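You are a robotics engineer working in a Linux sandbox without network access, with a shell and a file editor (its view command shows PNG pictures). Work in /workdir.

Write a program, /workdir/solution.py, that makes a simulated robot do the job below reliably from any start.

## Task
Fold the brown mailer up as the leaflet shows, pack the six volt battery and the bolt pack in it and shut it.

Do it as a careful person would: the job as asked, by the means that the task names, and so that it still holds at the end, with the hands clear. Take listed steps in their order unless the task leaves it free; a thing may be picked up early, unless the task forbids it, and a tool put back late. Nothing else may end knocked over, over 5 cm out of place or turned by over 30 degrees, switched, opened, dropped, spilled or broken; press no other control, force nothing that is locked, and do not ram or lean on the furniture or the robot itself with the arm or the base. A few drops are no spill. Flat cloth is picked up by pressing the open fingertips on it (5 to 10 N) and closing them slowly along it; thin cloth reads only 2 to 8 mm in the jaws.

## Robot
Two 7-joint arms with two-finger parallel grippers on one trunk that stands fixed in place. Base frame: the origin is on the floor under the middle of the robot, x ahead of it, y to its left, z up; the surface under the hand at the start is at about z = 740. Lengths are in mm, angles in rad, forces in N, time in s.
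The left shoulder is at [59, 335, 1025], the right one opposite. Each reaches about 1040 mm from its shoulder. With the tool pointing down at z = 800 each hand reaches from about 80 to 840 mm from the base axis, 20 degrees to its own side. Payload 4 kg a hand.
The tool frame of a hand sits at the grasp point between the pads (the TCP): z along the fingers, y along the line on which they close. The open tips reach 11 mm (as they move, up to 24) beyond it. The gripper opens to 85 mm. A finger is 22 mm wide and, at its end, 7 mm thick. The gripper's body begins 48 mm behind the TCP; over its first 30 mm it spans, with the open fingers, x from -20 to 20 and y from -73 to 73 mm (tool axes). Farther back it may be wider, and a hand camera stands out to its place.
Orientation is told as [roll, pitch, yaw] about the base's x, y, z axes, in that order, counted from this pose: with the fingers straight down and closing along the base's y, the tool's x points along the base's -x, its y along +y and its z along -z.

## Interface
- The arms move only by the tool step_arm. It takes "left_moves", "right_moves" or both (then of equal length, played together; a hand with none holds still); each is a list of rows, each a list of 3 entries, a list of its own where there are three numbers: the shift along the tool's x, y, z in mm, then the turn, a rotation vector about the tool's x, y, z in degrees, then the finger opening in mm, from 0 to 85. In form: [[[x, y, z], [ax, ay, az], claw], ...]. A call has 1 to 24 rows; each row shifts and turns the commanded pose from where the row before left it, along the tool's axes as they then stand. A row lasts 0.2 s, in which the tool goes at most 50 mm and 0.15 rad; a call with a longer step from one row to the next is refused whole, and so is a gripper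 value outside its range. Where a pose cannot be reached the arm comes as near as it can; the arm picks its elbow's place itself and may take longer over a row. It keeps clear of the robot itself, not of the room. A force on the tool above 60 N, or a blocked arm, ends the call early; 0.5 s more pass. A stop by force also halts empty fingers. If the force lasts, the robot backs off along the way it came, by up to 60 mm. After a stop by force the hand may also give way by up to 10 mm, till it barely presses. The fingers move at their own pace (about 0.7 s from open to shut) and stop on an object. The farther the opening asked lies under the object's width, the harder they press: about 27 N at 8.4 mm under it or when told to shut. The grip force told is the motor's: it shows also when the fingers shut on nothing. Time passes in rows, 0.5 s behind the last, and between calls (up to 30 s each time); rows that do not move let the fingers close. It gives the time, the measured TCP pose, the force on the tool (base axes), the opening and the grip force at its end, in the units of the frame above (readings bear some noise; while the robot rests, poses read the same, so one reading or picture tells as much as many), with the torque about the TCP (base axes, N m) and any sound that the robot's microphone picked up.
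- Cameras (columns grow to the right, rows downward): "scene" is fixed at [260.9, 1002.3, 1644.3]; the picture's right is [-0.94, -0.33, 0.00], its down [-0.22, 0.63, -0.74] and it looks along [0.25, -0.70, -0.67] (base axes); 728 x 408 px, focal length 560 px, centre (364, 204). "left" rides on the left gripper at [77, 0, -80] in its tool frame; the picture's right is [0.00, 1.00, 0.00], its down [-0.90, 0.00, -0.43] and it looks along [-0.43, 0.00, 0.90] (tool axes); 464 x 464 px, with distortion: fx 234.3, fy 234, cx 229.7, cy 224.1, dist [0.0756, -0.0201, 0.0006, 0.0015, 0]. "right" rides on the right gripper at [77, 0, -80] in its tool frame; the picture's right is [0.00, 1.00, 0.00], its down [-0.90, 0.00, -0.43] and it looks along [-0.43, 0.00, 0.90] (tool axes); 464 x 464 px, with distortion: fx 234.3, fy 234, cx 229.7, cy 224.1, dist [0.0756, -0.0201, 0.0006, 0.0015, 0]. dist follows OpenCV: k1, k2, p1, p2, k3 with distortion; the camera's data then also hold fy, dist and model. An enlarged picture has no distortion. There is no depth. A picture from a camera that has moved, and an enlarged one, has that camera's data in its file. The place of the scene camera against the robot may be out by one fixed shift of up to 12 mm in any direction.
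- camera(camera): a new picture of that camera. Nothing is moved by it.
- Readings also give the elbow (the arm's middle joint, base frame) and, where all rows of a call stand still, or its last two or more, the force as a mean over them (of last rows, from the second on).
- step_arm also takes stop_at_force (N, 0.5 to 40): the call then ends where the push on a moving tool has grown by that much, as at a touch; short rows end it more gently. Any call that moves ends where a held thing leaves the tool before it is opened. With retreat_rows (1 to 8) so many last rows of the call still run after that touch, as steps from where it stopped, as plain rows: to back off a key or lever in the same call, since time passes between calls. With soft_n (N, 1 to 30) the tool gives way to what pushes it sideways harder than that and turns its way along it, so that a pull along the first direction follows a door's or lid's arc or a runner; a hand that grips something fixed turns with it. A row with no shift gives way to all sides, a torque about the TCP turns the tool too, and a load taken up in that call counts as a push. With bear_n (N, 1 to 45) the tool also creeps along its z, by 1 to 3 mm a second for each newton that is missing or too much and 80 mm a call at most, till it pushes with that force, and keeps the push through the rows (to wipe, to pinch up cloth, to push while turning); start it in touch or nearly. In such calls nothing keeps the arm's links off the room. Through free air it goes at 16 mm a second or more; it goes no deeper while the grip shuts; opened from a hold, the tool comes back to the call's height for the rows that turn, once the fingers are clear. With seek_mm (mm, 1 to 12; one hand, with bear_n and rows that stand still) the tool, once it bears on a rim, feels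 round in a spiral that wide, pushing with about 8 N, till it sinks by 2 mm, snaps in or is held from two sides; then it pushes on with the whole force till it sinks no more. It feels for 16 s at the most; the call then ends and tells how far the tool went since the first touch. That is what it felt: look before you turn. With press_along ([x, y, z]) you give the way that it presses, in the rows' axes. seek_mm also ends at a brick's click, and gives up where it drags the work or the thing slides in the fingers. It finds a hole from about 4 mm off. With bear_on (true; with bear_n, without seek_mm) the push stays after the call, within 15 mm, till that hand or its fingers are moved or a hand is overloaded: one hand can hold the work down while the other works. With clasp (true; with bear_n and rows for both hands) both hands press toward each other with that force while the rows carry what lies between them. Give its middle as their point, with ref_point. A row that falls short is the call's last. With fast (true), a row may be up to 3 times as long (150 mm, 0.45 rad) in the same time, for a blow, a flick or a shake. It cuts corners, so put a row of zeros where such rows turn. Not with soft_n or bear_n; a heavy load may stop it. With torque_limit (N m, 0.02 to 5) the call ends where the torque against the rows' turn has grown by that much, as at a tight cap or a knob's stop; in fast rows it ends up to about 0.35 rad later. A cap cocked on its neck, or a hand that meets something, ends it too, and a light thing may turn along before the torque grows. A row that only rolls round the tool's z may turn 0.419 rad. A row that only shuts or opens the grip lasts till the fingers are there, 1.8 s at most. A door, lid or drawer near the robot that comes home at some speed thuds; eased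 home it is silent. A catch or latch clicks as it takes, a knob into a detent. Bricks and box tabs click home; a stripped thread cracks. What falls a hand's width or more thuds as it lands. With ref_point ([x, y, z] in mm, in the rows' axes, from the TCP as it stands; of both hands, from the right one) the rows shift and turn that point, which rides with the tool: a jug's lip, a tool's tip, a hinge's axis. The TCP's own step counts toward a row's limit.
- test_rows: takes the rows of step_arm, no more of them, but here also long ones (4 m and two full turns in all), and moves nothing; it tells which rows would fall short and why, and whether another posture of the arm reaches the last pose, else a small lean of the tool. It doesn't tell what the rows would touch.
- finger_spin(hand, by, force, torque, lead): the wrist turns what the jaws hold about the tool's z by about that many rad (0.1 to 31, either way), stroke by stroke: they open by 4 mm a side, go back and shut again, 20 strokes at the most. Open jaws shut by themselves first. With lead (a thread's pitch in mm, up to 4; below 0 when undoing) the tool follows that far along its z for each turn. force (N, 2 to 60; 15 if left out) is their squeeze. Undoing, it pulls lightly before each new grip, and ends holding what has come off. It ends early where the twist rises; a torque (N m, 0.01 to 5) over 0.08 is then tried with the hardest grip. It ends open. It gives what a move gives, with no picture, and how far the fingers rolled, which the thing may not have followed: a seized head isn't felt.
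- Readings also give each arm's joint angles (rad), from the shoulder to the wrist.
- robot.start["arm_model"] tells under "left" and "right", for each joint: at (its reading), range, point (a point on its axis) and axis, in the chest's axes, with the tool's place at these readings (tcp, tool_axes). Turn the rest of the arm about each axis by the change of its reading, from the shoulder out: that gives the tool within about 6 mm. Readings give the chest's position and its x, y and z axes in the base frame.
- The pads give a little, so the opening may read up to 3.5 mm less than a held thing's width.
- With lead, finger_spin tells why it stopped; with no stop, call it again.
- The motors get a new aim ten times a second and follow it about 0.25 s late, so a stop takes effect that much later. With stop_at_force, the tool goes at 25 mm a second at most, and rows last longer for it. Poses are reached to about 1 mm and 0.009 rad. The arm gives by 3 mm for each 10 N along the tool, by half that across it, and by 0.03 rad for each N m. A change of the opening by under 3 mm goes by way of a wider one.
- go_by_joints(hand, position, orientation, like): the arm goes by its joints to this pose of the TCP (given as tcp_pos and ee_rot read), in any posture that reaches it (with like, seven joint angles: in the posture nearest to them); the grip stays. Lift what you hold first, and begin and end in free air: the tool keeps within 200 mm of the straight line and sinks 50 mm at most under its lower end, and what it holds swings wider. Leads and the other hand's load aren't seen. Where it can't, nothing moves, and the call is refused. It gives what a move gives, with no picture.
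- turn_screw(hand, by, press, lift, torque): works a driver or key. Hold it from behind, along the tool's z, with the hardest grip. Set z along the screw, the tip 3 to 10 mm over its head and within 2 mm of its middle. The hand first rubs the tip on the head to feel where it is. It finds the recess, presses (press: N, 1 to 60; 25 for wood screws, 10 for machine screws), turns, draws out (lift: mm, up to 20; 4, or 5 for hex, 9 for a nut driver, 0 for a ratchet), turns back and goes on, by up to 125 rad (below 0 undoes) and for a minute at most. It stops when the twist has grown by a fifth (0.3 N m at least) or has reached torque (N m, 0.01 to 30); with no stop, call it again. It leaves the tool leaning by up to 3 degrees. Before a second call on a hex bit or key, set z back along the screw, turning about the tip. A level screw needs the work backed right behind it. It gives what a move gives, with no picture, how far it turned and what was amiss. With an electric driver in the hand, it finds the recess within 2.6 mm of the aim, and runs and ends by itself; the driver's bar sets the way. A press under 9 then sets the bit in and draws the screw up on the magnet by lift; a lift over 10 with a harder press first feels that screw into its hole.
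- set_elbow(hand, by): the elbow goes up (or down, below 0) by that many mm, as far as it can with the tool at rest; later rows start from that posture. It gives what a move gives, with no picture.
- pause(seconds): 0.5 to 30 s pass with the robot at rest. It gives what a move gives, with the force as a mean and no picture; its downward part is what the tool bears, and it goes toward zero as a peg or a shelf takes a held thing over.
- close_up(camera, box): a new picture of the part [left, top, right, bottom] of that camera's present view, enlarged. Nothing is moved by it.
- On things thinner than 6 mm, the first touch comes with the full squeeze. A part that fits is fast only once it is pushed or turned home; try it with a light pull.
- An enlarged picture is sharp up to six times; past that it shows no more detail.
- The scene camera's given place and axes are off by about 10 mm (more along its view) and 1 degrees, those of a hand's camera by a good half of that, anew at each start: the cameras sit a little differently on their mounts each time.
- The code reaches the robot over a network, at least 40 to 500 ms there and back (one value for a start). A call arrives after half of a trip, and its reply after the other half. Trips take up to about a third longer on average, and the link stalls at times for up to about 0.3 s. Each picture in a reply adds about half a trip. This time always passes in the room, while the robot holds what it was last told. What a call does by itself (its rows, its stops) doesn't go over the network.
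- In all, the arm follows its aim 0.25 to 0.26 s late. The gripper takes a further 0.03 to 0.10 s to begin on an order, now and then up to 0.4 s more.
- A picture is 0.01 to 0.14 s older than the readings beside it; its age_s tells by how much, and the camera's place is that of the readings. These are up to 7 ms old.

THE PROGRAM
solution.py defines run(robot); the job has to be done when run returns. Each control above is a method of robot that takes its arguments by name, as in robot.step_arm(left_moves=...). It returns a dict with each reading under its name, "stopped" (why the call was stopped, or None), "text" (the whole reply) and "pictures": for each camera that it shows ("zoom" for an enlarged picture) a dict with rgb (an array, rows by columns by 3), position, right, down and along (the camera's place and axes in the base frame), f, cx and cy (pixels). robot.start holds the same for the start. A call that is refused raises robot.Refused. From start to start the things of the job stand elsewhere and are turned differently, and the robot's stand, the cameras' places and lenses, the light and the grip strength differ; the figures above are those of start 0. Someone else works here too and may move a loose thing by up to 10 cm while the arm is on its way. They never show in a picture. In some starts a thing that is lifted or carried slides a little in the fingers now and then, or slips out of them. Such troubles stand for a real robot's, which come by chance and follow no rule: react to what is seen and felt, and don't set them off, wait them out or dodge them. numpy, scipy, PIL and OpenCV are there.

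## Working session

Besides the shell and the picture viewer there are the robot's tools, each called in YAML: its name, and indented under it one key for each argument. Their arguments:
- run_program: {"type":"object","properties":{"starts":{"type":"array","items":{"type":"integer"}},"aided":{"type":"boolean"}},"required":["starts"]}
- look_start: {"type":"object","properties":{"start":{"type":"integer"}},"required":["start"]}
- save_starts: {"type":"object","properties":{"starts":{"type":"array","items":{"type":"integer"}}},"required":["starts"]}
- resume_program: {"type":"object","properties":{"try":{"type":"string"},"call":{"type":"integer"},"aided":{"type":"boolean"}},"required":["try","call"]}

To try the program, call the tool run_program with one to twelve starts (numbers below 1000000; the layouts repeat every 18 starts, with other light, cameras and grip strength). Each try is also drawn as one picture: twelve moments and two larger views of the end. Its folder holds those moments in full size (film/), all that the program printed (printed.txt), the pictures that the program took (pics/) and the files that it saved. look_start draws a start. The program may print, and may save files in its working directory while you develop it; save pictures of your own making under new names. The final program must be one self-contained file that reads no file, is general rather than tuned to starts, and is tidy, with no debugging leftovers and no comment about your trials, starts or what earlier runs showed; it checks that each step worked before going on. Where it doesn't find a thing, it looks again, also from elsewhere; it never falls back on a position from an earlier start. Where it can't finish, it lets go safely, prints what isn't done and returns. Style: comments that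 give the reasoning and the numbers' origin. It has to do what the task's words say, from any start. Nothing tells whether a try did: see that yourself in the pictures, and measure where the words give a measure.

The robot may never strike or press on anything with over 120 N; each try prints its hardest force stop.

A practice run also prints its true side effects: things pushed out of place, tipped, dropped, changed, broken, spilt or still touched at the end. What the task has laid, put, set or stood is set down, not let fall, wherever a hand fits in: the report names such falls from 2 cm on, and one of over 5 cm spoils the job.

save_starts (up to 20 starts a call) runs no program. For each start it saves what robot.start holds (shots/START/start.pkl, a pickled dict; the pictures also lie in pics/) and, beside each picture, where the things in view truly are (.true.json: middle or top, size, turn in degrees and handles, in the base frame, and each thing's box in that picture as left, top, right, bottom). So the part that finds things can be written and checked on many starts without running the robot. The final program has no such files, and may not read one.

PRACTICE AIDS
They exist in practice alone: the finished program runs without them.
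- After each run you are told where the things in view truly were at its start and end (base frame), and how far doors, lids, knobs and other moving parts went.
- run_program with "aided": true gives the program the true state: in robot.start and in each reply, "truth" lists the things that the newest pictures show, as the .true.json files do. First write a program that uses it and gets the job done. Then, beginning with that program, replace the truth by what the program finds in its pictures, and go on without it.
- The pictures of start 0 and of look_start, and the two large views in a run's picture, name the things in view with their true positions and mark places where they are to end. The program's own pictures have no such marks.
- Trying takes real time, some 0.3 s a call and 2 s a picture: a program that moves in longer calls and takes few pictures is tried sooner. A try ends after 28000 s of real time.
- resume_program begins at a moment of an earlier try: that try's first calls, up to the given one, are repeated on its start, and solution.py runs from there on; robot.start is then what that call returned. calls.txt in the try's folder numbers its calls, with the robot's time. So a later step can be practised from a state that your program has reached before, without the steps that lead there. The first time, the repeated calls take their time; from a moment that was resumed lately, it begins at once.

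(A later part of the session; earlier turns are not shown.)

run_program:
  starts: [4,5,17]
  aided: true

```text
start 4: the program ran to its end; ended at 692 s after 366 calls; force stops 0; side effects: none; picture: runs/037_start4/film.png
truly, at the start (base frame, mm): brown mailer middle [511.0, -87.0, 741.0], turned 104.0 degrees; six volt battery middle [596.0, 203.0, 752.0], turned 3.0 degrees; brown mailer inside top [508.0, -88.0, 743.0], turned 104.0 degrees; bolt pack middle [591.0, -408.0, 749.0], turned 173.0 degrees; brown mailer left inner wall middle [560.0, -282.0, 741.0], turned to 0.0 degrees (shut 90.0, open 0.0); brown mailer left wall top middle [551.0, -247.0, 741.0], turned to 0.0 degrees (shut 90.0, open 0.0); brown mailer left outer wall middle [542.0, -210.0, 741.0], turned to -0.0 degrees (shut 90.0, open 0.0); brown mailer right inner wall middle [463.0, 109.0, 741.0], turned to 0.0 degrees (shut 90.0, open 0.0); brown mailer right wall top middle [472.0, 74.0, 741.0], turned to 0.0 degrees (shut 90.0, open 0.0); brown mailer left back ear middle [455.0, -218.0, 741.0], turned to 0.0 degrees (shut 90.0, open 0.0); brown mailer right outer wall middle [481.0, 37.0, 741.0], turned to -0.0 degrees (shut 90.0, open 0.0); brown mailer right back ear middle [400.0, 3.0, 741.0], turned to 0.0 degrees (shut 90.0, open 0.0); brown mailer left front ear middle [623.0, -176.0, 741.0], turned to -0.0 degrees (shut 90.0, open 0.0); brown mailer right front ear middle [568.0, 45.0, 741.0], turned to -0.0 degrees (shut 90.0, open 0.0); brown mailer left lid wing middle [368.0, -232.0, 741.0], turned to 0.0 degrees (shut 90.0, open 0.0); brown mailer right lid wing middle [317.0, -24.0, 741.0], turned to 0.0 degrees (shut 90.0, open 0.0)
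truly, at the end (base frame, mm): brown mailer middle [485.0, 3.0, 741.0], turned -94.0 degrees; brown mailer left wall top middle [492.0, 93.0, 809.0], turned to 92.7 degrees (shut 90.0, open 0.0); brown mailer right wall top middle [479.0, -87.0, 809.0], turned to 90.9 degrees (shut 90.0, open 0.0); brown mailer left outer wall middle [492.0, 96.0, 776.0], turned to 89.6 degrees (shut 90.0, open 0.0); brown mailer left front ear middle [459.0, 95.0, 776.0], turned to 89.4 degrees (shut 90.0, open 0.0); brown mailer right front ear middle [445.0, -84.0, 776.0], turned to 89.5 degrees (shut 90.0, open 0.0); brown mailer right outer wall middle [478.0, -90.0, 776.0], turned to 89.6 degrees (shut 90.0, open 0.0); brown mailer left lid wing middle [493.0, 83.0, 782.0], turned to 92.7 degrees (shut 90.0, open 0.0); brown mailer left inner wall middle [492.0, 89.0, 776.0], turned to 86.7 degrees (shut 90.0, open 0.0); brown mailer right lid wing middle [481.0, -78.0, 782.0], turned to 92.3 degrees (shut 90.0, open 0.0); brown mailer right inner wall middle [479.0, -83.0, 776.0], turned to 88.5 degrees (shut 90.0, open 0.0); brown mailer lid middle [486.0, 3.0, 807.0], turned to 91.4 degrees (shut 90.0, open 0.0); brown mailer tuck flap middle [434.0, 7.0, 774.0], turned to 88.1 degrees (shut 90.0, open 0.0); brown mailer front wall middle [428.0, 7.0, 775.0], turned to 84.4 degrees (shut 90.0, open 0.0); brown mailer back wall middle [539.0, -1.0, 776.0], turned to 91.1 degrees (shut 90.0, open 0.0); leaflet middle [813.0, -38.0, 873.0], turned -88.0 degrees
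truly, parts that move: brown mailer left inner wall turns from 90 (shut) to 0 (open) degrees: 0 at the start, 0 to 109.9 on the way, 86.7 at the end; brown mailer left wall top turns from 90 (shut) to 0 (open) degrees: 0 at the start, -1.2 to 99 on the way, 92.7 at the end; brown mailer left outer wall turns from 90 (shut) to 0 (open) degrees: -0 at the start, -1.9 to 90.4 on the way, 89.6 at the end; brown mailer right inner wall turns from 90 (shut) to 0 (open) degrees: 0 at the start, 0 to 110.7 on the way, 88.5 at the end; brown mailer right wall top turns from 90 (shut) to 0 (open) degrees: 0 at the start, 0 to 98.9 on the way, 90.9 at the end; brown mailer left back ear turns from 90 (shut) to 0 (open) degrees: 0 at the start, -42.9 to 154.9 on the way, 89.5 at the end; brown mailer right outer wall turns from 90 (shut) to 0 (open) degrees: -0 at the start, -0 to 90.5 on the way, 89.6 at the end; brown mailer right back ear turns from 90 (shut) to 0 (open) degrees: 0 at the start, -42.9 to 155.7 on the way, 89.5 at the end
done

start 5: the program ran to its end; ended at 567 s after 370 calls; force stops 0; side effects: none; picture: runs/037_start5/film.png
truly, at the start (base frame, mm): brown mailer middle [347.0, 9.0, 741.0], turned -78.0 degrees; six volt battery middle [414.0, 269.0, 752.0], turned -146.0 degrees; brown mailer inside top [351.0, 10.0, 743.0], turned -78.0 degrees; bolt pack middle [533.0, -317.0, 749.0], turned 25.0 degrees; brown mailer left lid wing middle [496.0, 149.0, 741.0], turned to 0.0 degrees (shut 90.0, open 0.0); brown mailer left back ear middle [408.0, 138.0, 741.0], turned to 0.0 degrees (shut 90.0, open 0.0); brown mailer lid middle [518.0, 44.0, 741.0], turned to -0.0 degrees (shut 90.0, open 0.0); brown mailer tuck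 flap middle [599.0, 61.0, 741.0], turned to -0.0 degrees (shut 90.0, open 0.0); brown mailer left wall top middle [313.0, 170.0, 741.0], turned to 0.0 degrees (shut 90.0, open 0.0); brown mailer back wall middle [433.0, 27.0, 741.0], turned to -0.0 degrees (shut 90.0, open 0.0); brown mailer left outer wall middle [321.0, 134.0, 741.0], turned to -0.0 degrees (shut 90.0, open 0.0); brown mailer left inner wall middle [306.0, 206.0, 741.0], turned to 0.0 degrees (shut 90.0, open 0.0); brown mailer right inner wall middle [388.0, -189.0, 741.0], turned to 0.0 degrees (shut 90.0, open 0.0); brown mailer right wall top middle [381.0, -153.0, 741.0], turned to 0.0 degrees (shut 90.0, open 0.0); brown mailer right back ear middle [455.0, -85.0, 741.0], turned to 0.0 degrees (shut 90.0, open 0.0); leaflet middle [764.0, 44.0, 873.0], turned -97.0 degrees
truly, at the end (base frame, mm): brown mailer middle [423.0, 19.0, 741.0], turned -92.0 degrees; six volt battery middle [427.0, 47.0, 755.0], turned 178.0 degrees; brown mailer inside top [427.0, 19.0, 743.0], turned -92.0 degrees; bolt pack middle [425.0, -24.0, 752.0], turned 179.0 degrees; brown mailer left lid wing middle [421.0, 100.0, 821.0], turned to 92.8 degrees (shut 90.0, open 0.0); brown mailer left wall top middle [426.0, 109.0, 809.0], turned to 91.1 degrees (shut 90.0, open 0.0); brown mailer right lid wing middle [416.0, -60.0, 821.0], turned to 96.5 degrees (shut 90.0, open 0.0); brown mailer right wall top middle [420.0, -71.0, 809.0], turned to 91.9 degrees (shut 90.0, open 0.0); brown mailer left outer wall middle [426.0, 112.0, 776.0], turned to 89.6 degrees (shut 90.0, open 0.0); brown mailer left front ear middle [392.0, 110.0, 776.0], turned to 89.5 degrees (shut 90.0, open 0.0); brown mailer right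 outer wall middle [420.0, -75.0, 776.0], turned to 89.6 degrees (shut 90.0, open 0.0); brown mailer right front ear middle [386.0, -70.0, 776.0], turned to 89.4 degrees (shut 90.0, open 0.0); brown mailer right inner wall middle [420.0, -68.0, 776.0], turned to 87.5 degrees (shut 90.0, open 0.0); brown mailer tuck flap middle [365.0, 20.0, 858.0], turned to 65.3 degrees (shut 90.0, open 0.0); brown mailer lid middle [434.0, 18.0, 841.0], turned to 51.7 degrees (shut 90.0, open 0.0); brown mailer front wall middle [365.0, 20.0, 775.0], turned to 84.2 degrees (shut 90.0, open 0.0)
truly, parts that move: brown mailer left lid wing turns from 90 (shut) to 0 (open) degrees: 0 at the start, 0 to 159.8 on the way, 92.8 at the end; brown mailer left back ear turns from 90 (shut) to 0 (open) degrees: 0 at the start, -44.5 to 157.7 on the way, 89.5 at the end; brown mailer lid turns from 90 (shut) to 0 (open) degrees: -0 at the start, -3.8 to 83.7 on the way, 51.7 at the end; brown mailer tuck flap turns from 90 (shut) to 0 (open) degrees: -0 at the start, -0 to 115 on the way, 65.3 at the end; brown mailer left wall top turns from 90 (shut) to 0 (open) degrees: 0 at the start, -0.9 to 98.5 on the way, 91.1 at the end; brown mailer back wall turns from 90 (shut) to 0 (open) degrees: -0 at the start, -0.3 to 152.2 on the way, 91.1 at the end; brown mailer left outer wall turns from 90 (shut) to 0 (open) degrees: -0 at the start, -2.7 to 90.4 on the way, 89.6 at the end; brown mailer left inner wall turns from 90 (shut) to 0 (open) degrees: 0 at the start, 0 to 111.4 on the way, 88.3 at the end
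done

start 17: the program ran to its end; ended at 449 s after 216 calls; force stops 0; side effects: post box front is still touched; post box left front ear is still touched; post box left back ear is still touched; post box right front ear is still touched; picture: runs/037_start17/film.png
truly, at the start (base frame, mm): brown mailer middle [527.0, -59.0, 741.0], turned -117.0 degrees; six volt battery middle [675.0, 338.0, 752.0], turned -2.0 degrees; brown mailer inside top [531.0, -61.0, 743.0], turned -117.0 degrees; bolt pack middle [579.0, -372.0, 749.0], turned 127.0 degrees; brown mailer right inner wall middle [434.0, -238.0, 741.0], turned to 0.0 degrees (shut 90.0, open 0.0); brown mailer right back ear middle [552.0, -200.0, 741.0], turned to 0.0 degrees (shut 90.0, open 0.0); brown mailer right lid wing middle [633.0, -235.0, 741.0], turned to 0.0 degrees (shut 90.0, open 0.0); brown mailer right wall top middle [451.0, -206.0, 741.0], turned to 0.0 degrees (shut 90.0, open 0.0); brown mailer right outer wall middle [468.0, -173.0, 741.0], turned to -0.0 degrees (shut 90.0, open 0.0); brown mailer back wall middle [605.0, -100.0, 741.0], turned to -0.0 degrees (shut 90.0, open 0.0); brown mailer right front ear middle [398.0, -121.0, 741.0], turned to -0.0 degrees (shut 90.0, open 0.0); brown mailer lid middle [682.0, -140.0, 741.0], turned to -0.0 degrees (shut 90.0, open 0.0); brown mailer tuck flap middle [755.0, -178.0, 741.0], turned to -0.0 degrees (shut 90.0, open 0.0); brown mailer front wall middle [449.0, -19.0, 741.0], turned to 0.0 degrees (shut 90.0, open 0.0); brown mailer left lid wing middle [731.0, -44.0, 741.0], turned to 0.0 degrees (shut 90.0, open 0.0); brown mailer left back ear middle [656.0, 2.0, 741.0], turned to 0.0 degrees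 (shut 90.0, open 0.0)
truly, at the end (base frame, mm): brown mailer middle [470.0, -1.0, 741.0], turned -90.0 degrees; six volt battery middle [612.0, 425.0, 752.0], turned -160.0 degrees; brown mailer inside top [474.0, -1.0, 743.0], turned -90.0 degrees; bolt pack middle [581.0, -424.0, 749.0], turned 160.0 degrees; brown mailer left front ear middle [440.0, 90.0, 774.0], turned to 87.5 degrees (shut 90.0, open 0.0); brown mailer right front ear middle [440.0, -96.0, 774.0], turned to 77.4 degrees (shut 90.0, open 0.0); brown mailer left back ear middle [500.0, 90.0, 774.0], turned to 87.6 degrees (shut 90.0, open 0.0); brown mailer front wall middle [416.0, -1.0, 775.0], turned to 89.6 degrees (shut 90.0, open 0.0); brown mailer left inner wall middle [470.0, 152.0, 798.0], turned to 4.3 degrees (shut 90.0, open 0.0); brown mailer left outer wall middle [470.0, 125.0, 750.0], turned to 14.3 degrees (shut 90.0, open 0.0); brown mailer left wall top middle [470.0, 158.0, 762.0], turned to 81.4 degrees (shut 90.0, open 0.0); brown mailer left lid wing middle [525.0, 106.0, 862.0], turned to -0.1 degrees (shut 90.0, open 0.0); brown mailer right back ear middle [501.0, -89.0, 774.0], turned to 95.7 degrees (shut 90.0, open 0.0); brown mailer right outer wall middle [471.0, -129.0, 742.0], turned to 0.5 degrees (shut 90.0, open 0.0); brown mailer back wall middle [524.0, -1.0, 776.0], turned to 90.0 degrees (shut 90.0, open 0.0); brown mailer lid middle [525.0, -1.0, 862.0], turned to -1.2 degrees (shut 90.0, open 0.0)
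truly, parts that move: brown mailer right inner wall turns from 90 (shut) to 0 (open) degrees: 0 at the start, 0 to 0.2 on the way, 0.1 at the end; brown mailer right back ear turns from 90 (shut) to 0 (open) degrees: 0 at the start, -39.6 to 161 on the way, 95.7 at the end; brown mailer right lid wing turns from 90 (shut) to 0 (open) degrees: 0 at the start, 0 to 0 on the way, 0 at the end; brown mailer right wall top turns from 90 (shut) to 0 (open) degrees: 0 at the start, 0 to 0.3 on the way, 0.3 at the end; brown mailer right outer wall turns from 90 (shut) to 0 (open) degrees: -0 at the start, -0 to 10.7 on the way, 0.5 at the end; brown mailer back wall turns from 90 (shut) to 0 (open) degrees: -0 at the start, -0.4 to 150.9 on the way, 90 at the end; brown mailer right front ear turns from 90 (shut) to 0 (open) degrees: -0 at the start, -25.8 to 162.2 on the way, 77.4 at the end; brown mailer lid turns from 90 (shut) to 0 (open) degrees: -0 at the start, -2.6 to 8.8 on the way, -1.2 at the end
FAILED folding the left side Failed('the left side did not click home')
```

```bash
cd /workdir; for d in runs/037*; do echo $d; sed -n '/=== 4/,$p' $d/log.txt | grep -v '\]     ' | cut -c1-260; done
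```

```text
runs/037_start17
[90 171s] === 4 folding the back wall
[104 198s] look fold_back mf0.000 u0.2 c0.4 [485.7  49.7 181.8] err[-0.5 -0.6  0.2] tilt0 F=73/73 B=122/124 lfe=-9/-9 rfe=-10
[108 202s] look fold_back mf0.000 u0.2 c0.3 [487.1  57.7 179.6] err[-0.5 -1.3  0.2] tilt0 F=73/73 B=141/146 lid=6/1 tuck=3/0 lfe=-9/-9 lbe=-1/-19 rfe=-10 rbe=-7/-19 ro=-3
[112 235s] STOP go rise in row 3 (left hand): the held thing left the tool; the comman
[117 242s] look fold_back mf0.001 u0.3 c0.4 [487.4  59.6 179.1] err[-0.   0.6 -0.2] tilt0 F=74/73 B=87/90 lid=5/0 lfe=-8/-9 lbe=-13/-20 lw=3/0 rfe=-10 rbe=-16
[117 242s] === 5 turning the mailer
[121 245s] look hold_front mf0.000 u0.3 c0.4 [487.   59.7 179.2] err[-0.4  0.7 -0.1] tilt0 F=74/73 B=90/90 lfe=-10/-9 lbe=-20/-20 rfe=-10/-9 rbe=-20 ro=3
[128 255s] look face_front mf0.001 u0.2 c0.3 [467.5   1.8 -90.3] err[-0.3 -1.1  0.1] tilt0 F=90/89 B=84/83 lfe=-9/-9 lbe=-21/-20 rfe=-8/-9 rbe=-22
[128 255s] === 6 folding the ears
[140 296s] look fold_ears mf0.001 u0.2 c0.4 [467.6   1.5 -90. ] err[-0.2 -1.2  0.1] tilt0 F=90/89 B=81/79 lid=-3/0 lfe=-10/-9 lbe=-21/-20 rfe=92/97 rbe=92/96
[149 319s] look hold_front mf0.000 u0.3 c0.3 [467.5   2.2 -90.1] err[-0.2 -0.5 -0. ] tilt0 F=90/84 B=80/80 lfe=-10/-9 lbe=-22 rfe=92/97 rbe=95/96
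[163 362s] look fold_ears mf0.000 u0.2 c0.5 [468.    2.1 -90.1] err[-0.  -0.2 -0.1] tilt0 F=91/90 B=79/79 lfe=92/97 lbe=92/94 rfe=92/96 rbe=94/96
[163 362s] === 7 folding the left side
[174 379s] look raise_side mf0.000 u0.2 c0.3 [467.2   1.  -89.8] err[-0.8 -0.8  0.2] tilt0 F=91/90 B=86/86 lfe=92 lbe=92/94 lo=19/18 lt=6/8 li=6/7 rfe=92/96 rbe=96/96
[180 397s] STOP go work in row 11 (left hand): the held thing left the tool; the comma
[186 404s] STOP go work in row 1 (left hand): the held thing left the tool; the comman
[216 448s] FAILED folding the left side Failed('the left side did not click home') 
runs/037_start4
[89 166s] === 4 folding the back wall
[103 193s] look fold_back mf0.001 u0.2 c0.5 [446.7  58.4 176.4] err[ 1.5 -0.5 -0. ] tilt0 F=75/72 B=121/118 lfe=-8/-8 lbe=-4/-1 rfe=-10
[107 196s] look fold_back mf0.000 u0.2 c0.5 [448.8  62.7 175.2] err[ 2.5  0.7 -0.2] tilt0 F=75/72 B=145/146 lfe=-8/-8 lbe=-16/-20 lw=4/0 rfe=-7 rbe=-17/-20
[111 230s] STOP go rise in row 3 (left hand): the held thing left the tool; the comman
[116 236s] look fold_back mf0.000 u0.2 c0.6 [446.5  63.4 175.3] err[-0.3  1.3 -0.2] tilt0 F=73/72 B=91/90 lfe=-8/-8 lbe=-22/-22 rfe=-7 rbe=-21
[116 236s] === 5 turning the mailer
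[120 240s] look hold_front mf0.000 u0.2 c0.4 [446.4  63.2 175.4] err[-0.4  1.1 -0.1] tilt0 F=73/72 B=92/90 lfe=-8/-8 lbe=-22/-22 rfe=-7/-8 rbe=-22
[127 250s] look face_front mf0.000 u0.3 c0.4 [467.8   5.3 -90. ] err[-0.4  1.3 -0.1] tilt0 F=91/90 B=85/83 lid=-3/0 lfe=-8/-8 lbe=-23/-22 rfe=-7/-8 rbe=-24
[127 250s] === 6 folding the ears
[139 291s] look fold_ears mf0.000 u0.3 c0.5 [468.1   5.9 -90. ] err[-0.6  1.3 -0.2] tilt0 F=91/90 B=81/79 lfe=-8/-8 lbe=-23/-22 rfe=93/96 rbe=91/92
[148 314s] look hold_front mf0.000 u0.3 c0.3 [467.4   5.1 -90. ] err[-0.7  0.1 -0.1] tilt0 F=90/84 B=80/79 lfe=-9/-8 lbe=-23 rfe=93/96 rbe=93/92
[162 358s] look fold_ears mf0.001 u0.4 c0.4 [467.4   5.5 -89.9] err[-0.6  1.2  0.1] tilt0 F=91/90 B=81/81 lfe=92/96 lbe=91/92 rfe=93/96 rbe=94/92
[162 358s] === 7 folding the left side
[173 375s] look raise_side mf0.000 u0.4 c0.3 [467.1   4.9 -90.1] err[-0.9  0.1 -0.1] tilt0 F=91/90 B=87/87 lfe=92 lbe=92/92 lo=19/18 lt=7/8 li=6/7 rfe=92/96 rbe=94/92
[191 409s] TEXT bear heard: click, click
[192 410s] === 8 folding the right side
[199 422s] look fold_right_side mf0.000 u0.2 c0.2 [468.5   6.6 -90. ] err[-1.5  0.9  0.1] tilt0 F=90/90 B=87/87 lfe=92/90 lbe=92/90 lo=91/90 lt=90/93 li=90/86 rfe=92/96 rbe=94/92
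[205 428s] look fold_right_side mf0.002 u0.2 c0.2 [467.8   7.5 -89.9] err[-2.1  0.8  0.2] tilt0 F=89/90 B=86/87 lfe=92/90 lbe=92/90 lo=91/90 lt=90/93 li=90/88 rfe=92/96 rbe=94/92
[213 438s] look raise_side mf0.002 u0.3 c0.3 [469.    6.9 -89.7] err[-1.8  1.5  0.2] tilt1 F=90/90 B=86/87 lfe=92/90 lbe=92/90 lo=91/90 lt=90/93 li=90/87 rfe=92 rbe=95 ro=25/16 rt=1/8 ri=0/7
[219 454s] STOP go work in row 11 (right hand): the held thing left the tool; the comm
[224 461s] STOP go work in row 1 (right hand): the held thing left the tool; the comma
[233 476s] TEXT bear heard: click, click
[240 482s] look fold_right_side mf0.000 u0.2 c0.4 [471.8   6.1 -89.7] err[-0.8  1.1 -0.1] tilt0 F=89 B=87 lfe=92/90 lbe=92/90 lw=3/1 lo=90/90 lt=90/93 li=90/86 rfe=92/90 rbe=95 ro=90/90 rt=90/91 ri=90/88
[240 482s] === 9 packing the battery
[243 488s] find battery [598.8 428.   19.7] [-2.2 -1.  -0.3]
[252 499s] look pack mf0.000 u0.2 c0.3 [471.5   6.5 -89.3] err[-1.5  1.3  0.2] tilt0 F=89/89 B=87/87 lfe=92/90 lbe=91/90 lo=92/90 lt=90/93 li=90/86 rfe=92 rbe=95 ro=90 rt=90/91 ri=90
[253 499s] slip 2.227241158015831 1.3353730390773997
[255 508s] STOP go work in row 4 (left hand): the force on the tool changed by as much
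[255 508s] at [-27.4   9.1   9.9]
[258 510s] packed [-26.7  10.3   0. ] 0.23472889498970487
[262 513s] look pack mf0.000 u0.2 c0.4 [479.6   5.9 -89.7] err[-0.7  0.9 -0.1] tilt0 F=88 B=87 lfe=92/90 lbe=91 lo=91/90 lt=90/93 li=90/86 rfe=92/90 rbe=95/90 ro=90/90 rt=90/91 ri=90/88
[262 513s] === 10 packing the bolt pack
[265 519s] find bolt pack [ 590.3 -407.3   -7.1] [-0.7  0.7 -0.1]
[274 530s] look pack mf0.000 u0.2 c0.4 [479.6   6.2 -89.7] err[-0.4  1.2 -0.1] tilt0 F=88/89 B=87/87 lfe=92 lbe=91 lo=91 lt=90/93 li=90 rfe=92/90 rbe=95/90 ro=90/90 rt=90/91 ri=90/88
[275 530s] slip 0.826095809781977 0.23837193227951683
[277 538s] STOP go work in row 4 (right hand): the force on the tool changed by as muc
[277 538s] at [39.7  3.9 16.2]
[280 541s] packed [41.3  4.7  0. ] 0.0
[284 544s] look pack mf0.000 u0.2 c0.4 [479.6   5.9 -89.7] err[-0.7  0.9 -0.1] tilt0 F=88 B=87 lfe=92/90 lbe=91 lo=90/90 lt=90/93 li=90/86 rfe=92/90 rbe=95/90 ro=90/90 rt=90/91 ri=90/88
[284 544s] === 11 folding the lid's wings
[291 553s] look fold_wing mf0.000 u0.2 c0.4 [479.    5.5 -89.8] err[-1.1  0.9 -0.3] tilt0 F=90/89 B=86/87 lfe=92/90 lbe=91 lw=3 lo=89 lt=90/93 li=90/86 rfe=92/90 rbe=95/90 ro=90/90 rt=90/91 ri=90/89
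[299 573s] look fold_wing mf0.000 u0.2 c0.3 [481.2   6.3 -89.9] err[-1.   0.7 -0. ] tilt0 F=90/89 B=91/91 lfe=92/90 lbe=91 lw=101 lo=89 lt=90/93 li=90/86 rfe=92/90 rbe=95/90 ro=90/90 rt=90/92 ri=90/88
[305 580s] look fold_wings mf0.000 u0.2 c0.3 [481.5   6.3 -89.7] err[-0.9  0.7  0.2] tilt0 F=88 B=92 lfe=92/90 lbe=91 lw=102/93 lo=90/90 lt=90/93 li=90/86 rfe=92/90 rbe=95/90 ro=90/90 rt=90/91 ri=90/88
[312 590s] look fold_wing mf0.002 u0.2 c0.3 [481.8   7.9 -88.2] err[-3.2  1.   0.6] tilt0 F=86/87 B=90/91 lfe=92/90 lbe=91/90 lw=102/93 lo=91/90 lt=90/93 li=90/87 rfe=92/90 rbe=95 ro=89 rt=90/91 ri=90/88
[320 609s] look fold_wing mf0.002 u0.2 c0.3 [483.2   6.2 -88.3] err[-2.8  1.   0.6] tilt0 F=85/87 B=90/91 lfe=92/90 lbe=91/90 lw=102/93 lo=91/90 lt=90/95 li=90/86 rfe=92/90 rbe=95 rw=94 ro=89 rt=90/91 ri=90/88
[320 609s] === 12 lowering the lid
[331 635s] look lower_lid mf0.000 u0.2 c0.3 [489.5   2.8 -88.2] err[-0.5  0.5  0. ] tilt1 F=85/87 B=92/91 lid=2/3 tuck=95/91 lfe=92 lbe=91 lw=103/93 lo=91 lt=90/93 li=90 rfe=92/90 rbe=95/90 rw=92/92 ro=89/90 rt=90/91 ri=90/88
[335 639s] look lower_lid mf0.000 u0.2 c0.3 [494.6  -0.8 -89.3] err[-1.4 -0.8 -0.5] tilt2 F=86/87 B=92/91 lid=50/50 tuck=91/92 lfe=92 lbe=91 lw=103/93 lo=92 lt=90/93 li=90 rfe=92/90 rbe=95/90 rw=92/92 ro=87/90 rt=90/91 ri=90/88
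[335 639s] === 13 shutting the lid
[342 648s] look shut mf0.000 u0.2 c0.4 [501.4  -2.7 -90.6] err[-0.6  0.6 -0. ] tilt0 F=89/87 B=91/91 lid=56/55 tuck=82/80 lfe=92/90 lbe=91/90 lw=102/93 lo=89/90 lt=90/93 li=90/87 rfe=92 rbe=95 rw=92/92 ro=88 rt=90/91 ri=90
[347 657s] look shut mf0.000 u0.2 c0.4 [500.4  -1.2 -94.2] err[-0.3  0.8 -0.1] tilt0 F=88/87 B=91/91 lid=56/55 tuck=83/82 lfe=92 lbe=91/90 lw=101/93 lo=90 lt=90/93 li=90 rfe=92 rbe=95/90 rw=92/92 ro=88/90 rt=90/91 ri=90/88
[357 667s] look shut mf0.001 u0.2 c0.4 [500.9  -0.1 -95.4] err[-0.4  0.9  0.3] tilt0 F=87/86 B=91/91 lid=72/71 tuck=117/104 lfe=92/90 lbe=91 lw=101/93 lo=90 lt=90/93 li=90 rfe=92 rbe=95/90 rw=92/92 ro=87/90 rt=90/91 ri=90/88
[366 690s] look shut mf0.000 u0.2 c0.4 [484.4   4.1 -94.3] err[-0.6  1.1 -0.1] tilt0 F=86 B=91 lid=107 tuck=78 lfe=92/89 lbe=91/90 lw=101/93 lo=90/90 lt=90/93 li=90/87 rfe=92/90 rbe=95/90 rw=92/92 ro=89/90 rt=90/91 ri=90/88
[366 690s] === end 14
runs/037_start5
[91 126s] === 4 folding the back wall
[105 150s] look fold_back mf0.000 u0.2 c0.5 [390.5  52.9 181.6] err[-0.4  1.9 -0.2] tilt0 F=74/72 B=129/129 lfe=-9/-8 rfe=-12
[109 152s] look fold_back mf0.000 u0.2 c0.4 [391.5  61.9 179.3] err[-0.9  0.9 -0. ] tilt0 F=74/72 B=143/144 lfe=-9/-8 lbe=-10/-13 rfe=-12 rbe=-1/-12
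[113 183s] STOP go rise in row 3 (left hand): the held thing left the tool; the comman
[118 188s] look fold_back mf0.000 u0.2 c0.5 [391.9  62.4 179.2] err[-0.5  1.4 -0.1] tilt0 F=72/72 B=89/91 lid=4/0 lfe=-7/-8 lbe=-20/-23 rfe=-10 rbe=-19/-23
[118 188s] === 5 turning the mailer
[122 190s] look hold_front mf0.000 u0.2 c0.3 [392.   62.7 179.2] err[-0.5  1.7 -0.1] tilt0 F=73/72 B=91/91 lfe=-9/-8 lbe=-23/-23 rfe=-10/-9 rbe=-22
[129 198s] look face_front mf0.000 u0.3 c0.3 [425.9   1.  -90. ] err[-0.3 -0.1  0.2] tilt0 F=90/90 B=86/85 lfe=-8/-8 lbe=-24/-23 rfe=-8/-9 rbe=-23
[129 198s] === 6 folding the ears
[141 237s] look fold_ears mf0.000 u0.3 c0.4 [425.9   1.1 -89.9] err[-0.2 -0.2  0.2] tilt0 F=90/90 B=83/81 lfe=-9/-8 lbe=-24/-23 rfe=92/96 rbe=92/94
[150 257s] look hold_front mf0.000 u0.3 c0.4 [426.1   1.8 -90. ] err[-0.1  0.5  0.1] tilt0 F=90/83 B=82/81 lfe=-9/-8 lbe=-25 rfe=92/96 rbe=92/94
[164 295s] look fold_ears mf0.001 u0.3 c0.5 [426.7   2.2 -89.8] err[-0.3  1.3  0.2] tilt0 F=90/90 B=82/80 lfe=96/95 lbe=92/93 rfe=92/95 rbe=92/94
[164 295s] === 7 folding the left side
[175 308s] look raise_side mf0.000 u0.3 c0.4 [426.2   2.7 -89.6] err[-0.6  1.1  0.3] tilt0 F=90/90 B=90/90 lfe=96 lbe=93/93 lo=21/18 lt=5/8 li=5/7 rfe=92/95 rbe=92/94
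[184 327s] STOP go work in row 1 (left hand): the held thing left the tool; the comman
[187 330s] STOP go work in row 1 (left hand): the held thing left the tool; the comman
[195 340s] TEXT bear heard: click, click
[196 341s] === 8 folding the right side
[203 352s] look fold_right_side mf0.000 u0.4 c0.2 [427.5   3.3 -89.9] err[-0.7  0.4  0.2] tilt0 F=91/89 B=88/88 lfe=96/90 lbe=93/90 lo=90/90 lt=90/93 li=90/87 rfe=92/92 rbe=92/94
[209 356s] look fold_right_side mf0.000 u0.4 c0.3 [428.1   2.6 -90. ] err[-0.9  0.4  0. ] tilt0 F=91/89 B=88/88 lfe=96/90 lbe=93/90 lo=91/90 lt=90/93 li=90/88 rfe=92/92 rbe=92/94
[217 364s] look raise_side mf0.000 u0.2 c0.5 [428.1   6.9 -89.7] err[0.1 4.1 0.3] tilt1 F=92/89 B=87/88 lfe=96/90 lbe=93/90 lo=94/90 lt=90/93 li=90/87 rfe=92/92 rbe=92 ro=18/16 rt=6/8 ri=7/7
[223 376s] STOP go work in row 5 (right hand): the held thing left the tool; the comma
[236 393s] TEXT bear heard: click, click
[243 398s] look fold_right_side mf0.000 u0.3 c0.3 [428.4   3.1 -90.2] err[-0.6  1.1 -0.2] tilt0 F=92 B=87 lfe=96/90 lbe=93/90 lo=89/90 lt=90/92 li=90/87 rfe=92/90 rbe=92/90 ro=91/90 rt=90/93 ri=90/86
[243 398s] === 9 packing the battery
[246 401s] find battery [417.3 424.8  19.3] [ 1.3 -0.2 -0.7]
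[255 410s] look pack mf0.000 u0.2 c0.3 [428.4   2.8 -90.2] err[-0.6  0.9 -0.2] tilt0 F=92/89 B=87/87 lfe=96/90 lbe=93/90 lo=89/90 lt=90/92 li=90/87 rfe=92 rbe=92 ro=91 rt=90/93 ri=90
[256 410s] slip 1.2003549983552375 -0.08993904794728669
[258 417s] STOP go work in row 4 (left hand): the force on the tool changed by as much
[258 417s] at [-24.1   5.2  11. ]
[261 419s] packed [-22.7   3.9   0. ] 0.16452173913043477
[265 421s] look pack mf0.000 u0.3 c0.2 [428.5   3.  -90.2] err[-0.5  1.  -0.2] tilt0 F=92 B=87 lfe=96/90 lbe=93/90 lo=89/90 lt=90/92 li=90/87 rfe=92/90 rbe=92 ro=91/90 rt=90/93 ri=90/86
[265 421s] === 10 packing the bolt pack
[268 424s] find bolt pack [ 529.8 -423.9  159.9] [-1.2  1.1 -0.1]
[277 432s] look pack mf0.000 u0.2 c0.4 [428.3   2.5 -90.4] err[-0.7  0.5 -0.4] tilt0 F=92/89 B=87/87 lfe=96 lbe=93 lo=89 lt=90/92 li=90 rfe=92/90 rbe=92/90 ro=90/90 rt=90/93 ri=90/86
[278 432s] slip 1.929192920897921 0.3645057345662395
[280 439s] STOP go work in row 4 (right hand): the force on the tool changed by as muc
[280 439s] at [43.7  3.1 13.4]
[283 442s] packed [43.1  4.   0. ] 0.0077002053388090345
[287 444s] look pack mf0.000 u0.4 c0.3 [428.6   3.  -90.1] err[-0.4  1.  -0.1] tilt0 F=92 B=87 lfe=96/90 lbe=93/90 lo=91/90 lt=90/92 li=90/87 rfe=92/90 rbe=92 ro=91/90 rt=90/93 ri=90/86
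[287 444s] === 11 folding the lid's wings
[294 451s] look fold_wing mf0.000 u0.2 c0.4 [428.3   3.8 -90. ] err[-0.8  1.2  0.1] tilt0 F=92/89 B=86/87 lfe=96/90 lbe=93 lo=91 lt=90/92 li=90/87 rfe=92/90 rbe=92/90 ro=89/90 rt=90/93 ri=90/87
[302 467s] look fold_wing mf0.000 u0.2 c0.4 [428.6   4.6 -89.8] err[-1.4  1.5  0.2] tilt0 F=92/89 B=90/91 lfe=96/90 lbe=93 lw=98 lo=91 lt=90/92 li=90/87 rfe=92/90 rbe=92/90 ro=89/90 rt=90/94 ri=90/87
[308 473s] look fold_wings mf0.000 u0.3 c0.3 [429.1   4.7 -90. ] err[-0.9  1.3 -0. ] tilt0 F=92 B=92 lfe=96/90 lbe=93 lw=94/93 lo=89/90 lt=90/92 li=90/87 rfe=92/90 rbe=92/90 ro=91/90 rt=90/93 ri=90/87
[315 480s] look fold_wing mf0.000 u0.3 c0.3 [429.3   5.7 -90. ] err[0.1 1.5 0. ] tilt0 F=92/89 B=91/91 lfe=96/90 lbe=93/90 lw=94/93 lo=92/90 lt=90/92 li=90/88 rfe=92/90 rbe=92 ro=91 rt=90/93 ri=90/87
[323 496s] look fold_wing mf0.000 u0.2 c0.5 [429.8   5.3 -90.1] err[-0.2  1.4 -0.1] tilt0 F=92/89 B=93/91 lid=-3/-1 lfe=96/90 lbe=93/90 lw=94/93 lo=93/90 lt=90/92 li=90/88 rfe=92/90 rbe=92 rw=92 ro=91 rt=90/92 ri=90/87
[323 496s] === 12 lowering the lid
[334 518s] look lower_lid mf0.000 u0.2 c0.5 [432.5   7.1 -89.8] err[-0.5  1.3 -0.3] tilt0 F=89/88 B=90/88 tuck=95/95 lfe=96 lbe=93 lw=94/93 lo=89 lt=90/91 li=90 rfe=92/90 rbe=92/90 rw=97/97 ro=91/90 rt=90/92 ri=90/87
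[338 522s] look lower_lid mf0.000 u0.2 c0.4 [436.    9.4 -89.3] err[-1.   1.1  0.1] tilt1 F=89/88 B=91/91 lid=48/48 tuck=94/95 lfe=96 lbe=93 lw=94/93 lo=89 lt=90/91 li=90 rfe=92/90 rbe=92/90 rw=97/96 ro=91/90 rt=90/92 ri=90/87
[338 522s] === 13 shutting the lid
[345 530s] look shut mf0.000 u0.1 c0.4 [440.7  11.  -87.8] err[-1.3  1.  -0.1] tilt0 F=89/88 B=90/91 lid=51/50 tuck=85/84 lfe=96/90 lbe=93/90 lw=94/93 lo=91/90 lt=90/91 li=90/88 rfe=92 rbe=92 rw=97/97 ro=89 rt=90/92 ri=90
[350 536s] look shut mf0.000 u0.2 c0.5 [439.5  13.9 -91.3] err[-0.3  0.8 -0.1] tilt0 F=89/88 B=91/91 lid=50/49 tuck=87/87 lfe=96 lbe=93/90 lw=94/93 lo=90 lt=90/91 li=90 rfe=92 rbe=92/90 rw=97/97 ro=89/90 rt=90/92 ri=90/87
[360 545s] look shut mf0.000 u0.2 c0.4 [439.1  15.9 -92.2] err[0.1 1.6 0.2] tilt0 F=89/87 B=91/91 lid=65/65 tuck=115/109 lfe=96/90 lbe=93 lw=94/93 lo=89 lt=90/91 li=90 rfe=92 rbe=92/90 rw=97/96 ro=89/90 rt=90/92 ri=90/87
[365 562s] STOP go rise in row 2 (left hand): the held thing left the tool; the comman
[370 566s] look shut mf0.000 u0.2 c0.4 [422.1  19.9 -92. ] err[-0.9  1.2 -0.3] tilt0 F=89 B=92 lid=51 tuck=65 lfe=96/90 lbe=93/90 lw=94/93 lo=89/90 lt=90/91 li=90/88 rfe=92/89 rbe=92/90 rw=97/96 ro=90/90 rt=90/92 ri=90/88
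[370 566s] === end 14
```

```bash
cd /workdir; ls; ls runs | tail -5; wc -l src/*.py dev/*.py; cat dev/mk.sh
```

```text
__pycache__
dev
pics
runs
shots
solution.py
src
start0
tmp
036_start4
036_start5
037_start17
037_start4
037_start5
   100 src/a_geo.py
   140 src/b_arms.py
   263 src/c_vision.py
   632 src/d_job.py
    77 dev/chk.py
    28 dev/e1.py
    34 dev/e2.py
    22 dev/e3.py
    38 dev/e4.py
    13 dev/grid.py
    83 dev/hooks.py
   157 dev/lib.py
    22 dev/mos.py
    12 dev/r.py
    15 dev/rect.py
   268 dev/s1.py
    55 dev/v1.py
    14 dev/x.py
  1973 total
#!/bin/bash
# usage: mk.sh LAST [run_dir stage] ; V=1 for verbose
cd /workdir; R=None; [ -n "$2" ] && R="'/workdir/runs/$2/stage$3.pkl'" && grep -E "=== (end )?$3( |$)" runs/$2/log.txt
(cat src/[a-d]_*.py dev/hooks.py; echo "RESUME=$R; LAST=${1:-99}; VERBOSE=${V:-0}"; [ -n "$X" ] && cat $X) > solution.py; python3 -m py_compile solution.py
```

```bash
cd /workdir; cat src/a_geo.py src/b_arms.py
```

```text
import cv2
import numpy as np
from scipy.optimize import least_squares
from scipy.spatial import cKDTree
from scipy.spatial.transform import Rotation

# ----------------------------------------------------------------------------
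# Geometry. Lengths are in mm, angles in degrees. A pose is (point, axes, opening).
# ----------------------------------------------------------------------------

TABLE = 740.0
X, Y, Z = np.eye(3)
DOWN = np.diag([-1.0, 1.0, -1.0])       # tool axes at roll = pitch = yaw = 0
LEFT, RIGHT = -1, 1                     # a hand is named by the sign of its side
NAME = {LEFT: "left", RIGHT: "right"}


class Failed(Exception):
    """A step did not work and its retries are used up."""


def vec(*a):
    return np.array(a, float)


def unit(v):
    return np.asarray(v, float) / np.linalg.norm(v)


def rot(axis, deg):
    return Rotation.from_rotvec(unit(axis) * np.radians(deg)).as_matrix()


def sin(deg):
    return np.sin(np.radians(deg))


def cos(deg):
    return np.cos(np.radians(deg))


def wrap(deg, period=360):
    return (deg + period / 2) % period - period / 2


def axes(along, camera):
    """Tool axes with the fingers pointing along one way and the camera toward another."""
    z = unit(along)
    x = unit(camera - z * (camera @ z))
    return np.column_stack([x, np.cross(z, x), z])


def reach(opening):
    """How far the tips stand beyond the TCP: 24 shut, 11 open, on the arc of a 57.5 link."""
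    return np.sqrt(57.5 ** 2 - (opening / 2 - 5.5) ** 2) - 33.2


def tip_at(point, R, opening=0):
    """The pose that puts the middle between the fingertips at a point."""
    return np.asarray(point, float) - R[:, 2] * reach(opening), R, opening


def corner_on(point, normal, R):
    """The pose whose shut tip (22 by 15) touches a plane at a point, pushing along normal."""
    lead = 11 * abs(R[:, 0] @ normal) + 7.5 * abs(R[:, 1] @ normal)
    return tip_at(point - normal * lead, R)


def shifted(pose, by, opening=None):
    return pose[0] + by, pose[1], pose[2] if opening is None else opening


def backed(pose, by, opening=None):
    """The pose drawn back along its own fingers."""
    return shifted(pose, -by * pose[1][:, 2], opening)


def turned(pose, centre, axis, deg):
    Q = rot(axis, deg)
    return centre + Q @ (pose[0] - centre), Q @ pose[1], pose[2]


class Frame:
    """Where a thing lies on the table: x, y and its turn."""

    def __init__(self, x, y, yaw):
        self.xyt = vec(x, y, yaw)
        self.origin, self.yaw, self.R = vec(x, y, TABLE), yaw, rot(Z, yaw)

    def point(self, p):
        return self.origin + np.asarray(p, float) @ self.R.T

    def local(self, p):
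        return (p - self.origin) @ self.R

    def pose(self, pose, side=1):
        """A pose of this frame in the base frame; side -1 mirrors it in x first."""
        mirror = vec(side, 1, 1)
        R = mirror[:, None] * pose[1] * vec(1, side, 1)
        return self.point(mirror * pose[0]), self.R @ R, pose[2]


# ----------------------------------------------------------------------------
# The arms
# ----------------------------------------------------------------------------

class Arms:
    """Plays paths of base-frame poses as rows of step_arm and keeps the readings."""

    def __init__(self, robot):
        self.robot, self.reply, self.clicks = robot, robot.start, 0
        self.aim = {h: self.measured(h) for h in NAME}

    def read(self, hand, what):
        return np.array(self.reply[f"{NAME[hand]}_{what}"], float)

    def measured(self, hand):
        R = Rotation.from_euler("xyz", self.read(hand, "ee_rot")).as_matrix() @ DOWN
        return self.read(hand, "tcp_pos"), R, float(np.clip(self.gap(hand), 0, 85))

    def gap(self, hand):
        return float(self.read(hand, "finger_gap"))

    def force(self, hand):
        steady = f"{NAME[hand]}_mean force" in self.reply
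        return self.read(hand, "mean force" if steady else "ft_force")

    def tip(self, hand):
        p, R, gap = self.measured(hand)
        return p + R[:, 2] * reach(gap)

    def settle(self, hand):
        """Counts the next rows from where the hand really is."""
        self.aim[hand] = self.measured(hand)[:2] + (self.aim[hand][2],)

    def hear(self, reply):
        self.reply = reply
        for line in reply["text"].splitlines():
            if line.startswith("heard"):
                self.clicks += line.count("click")
        return reply

    def pause(self, seconds):
        self.hear(self.robot.pause(seconds=seconds))

    @staticmethod
    def between(a, b, n):
        turn = Rotation.from_matrix(a[1].T @ b[1]).as_rotvec()
        return [(a[0] + (b[0] - a[0]) * t, a[1] @ Rotation.from_rotvec(turn * t).as_matrix(), b[2])
                for t in np.arange(1, n + 1) / n]

    @staticmethod
    def row_count(a, b, step):
        # A row may go 50 mm and 8.6 degrees.
        turn = np.degrees(Rotation.from_matrix(a[1].T @ b[1]).magnitude())
        return int(max(1, np.ceil(np.linalg.norm(b[0] - a[0]) / step), np.ceil(turn / 8)))

    def move(self, ways, step=45, still=0, **options):
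        """Takes each hand through its list of poses, leg by leg together.

        Returns why the robot stopped early, or None."""
        paths = {h: [self.aim[h]] for h in ways}
        for leg in range(max(map(len, ways.values()))):
            goals = {h: way[min(leg, len(way) - 1)] for h, way in ways.items()}
            n = max(self.row_count(paths[h][-1], goals[h], step) for h in ways)
            for h in ways:
                paths[h] += self.between(paths[h][-1], goals[h], n)
        paths = {h: path[1:] + path[-1:] * still for h, path in paths.items()}
        for first in range(0, max(map(len, paths.values())), 24):
            rows = {f"{NAME[h]}_moves": [self.row(h, pose) for pose in path[first:first + 24]]
                    for h, path in paths.items()}
            why = self.hear(self.robot.step_arm(**rows, **options))["stopped"]
            if not why:
                continue
            for h in ways:
                self.settle(h)
            if "held thing left" not in why:
                return why
            # Card sliding off a fingertip also ends a call this way, so the path goes on;
            # a carried thing is checked by the opening and the camera afterwards.
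            row = first + int(why.split()[3]) - 1
            return self.move({h: path[row:] for h, path in paths.items()}, step, **options)
        for h in ways:
            # Bearing leaves the robot's aim deeper than the hand; unloaded, the two agree.
            if np.linalg.norm(self.force(h)) < 2.5 and not options:
                self.settle(h)
        return None

    def row(self, hand, pose):
        p, R, _ = self.aim[hand]
        self.aim[hand] = pose
        turn = Rotation.from_matrix(R.T @ pose[1]).as_rotvec(degrees=True)
        return [((pose[0] - p) @ R).tolist(), turn.tolist(), float(pose[2])]

    def go(self, hand, *way, **options):
        return self.move({hand: list(way)}, **options)

    def grip(self, hand, opening):
        self.go(hand, shifted(self.aim[hand], 0, opening))
        return self.gap(hand)

    def bear(self, hand, newtons, rows=4, stay=True):
        """Presses straight down; with stay, the push is kept while the other hand works."""
        down = (-Z @ self.aim[hand][1]).tolist()
        self.go(hand, self.aim[hand], still=rows, bear_n=newtons, bear_on=stay, press_along=down)
        self.settle(hand)

    def swing(self, hand, pose):
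        """A way to a pose that turns the wrist round the side where it has room.

        Pointing down, the left hand turns from -35 to 325 degrees and the right one
        the opposite way, so the lean and the turn are blended separately."""
        def split(R):
            axis = np.cross(-Z, R[:, 2])
            size = np.linalg.norm(axis)
            lean = axis * np.arctan2(size, -R[2, 2]) / max(size, 1e-9)
            flat = Rotation.from_rotvec(-lean).as_matrix() @ R @ DOWN
            yaw = -hand * np.degrees(np.arctan2(flat[1, 0], flat[0, 0]))
            return np.append(lean, -hand * np.radians((yaw + 35) % 360 - 35))

        p = self.aim[hand][0]
        a, b = split(self.aim[hand][1]), split(pose[1])
        n = int(np.linalg.norm(b - a) / np.radians(23)) + 1
        way = []
        for t in np.arange(1, n + 1) / n:
            c = a + (b - a) * t
            R = Rotation.from_rotvec(c[:3]).as_matrix() @ rot(Z, np.degrees(c[3])) @ DOWN
            way.append((p + (pose[0] - p) * t, R, pose[2]))
        return way

    def travel(self, poses):
        """Goes through free air to a pose for each hand named."""
        return self.move({h: self.swing(h, pose) for h, pose in poses.items()})

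    def repose(self, hand, pose):
        """Goes to a pose with the elbow out and the wrist wound as swing expects it."""
        turn = Rotation.from_matrix(pose[1] @ DOWN).as_euler("xyz")
        self.hear(self.robot.go_by_joints(hand=NAME[hand], position=pose[0].tolist(), orientation=turn.tolist(),
                                          like=[-0.4, 0.45, -0.9, 1.45, 0.4, 1.45, 2.6]))
        self.settle(hand)
```

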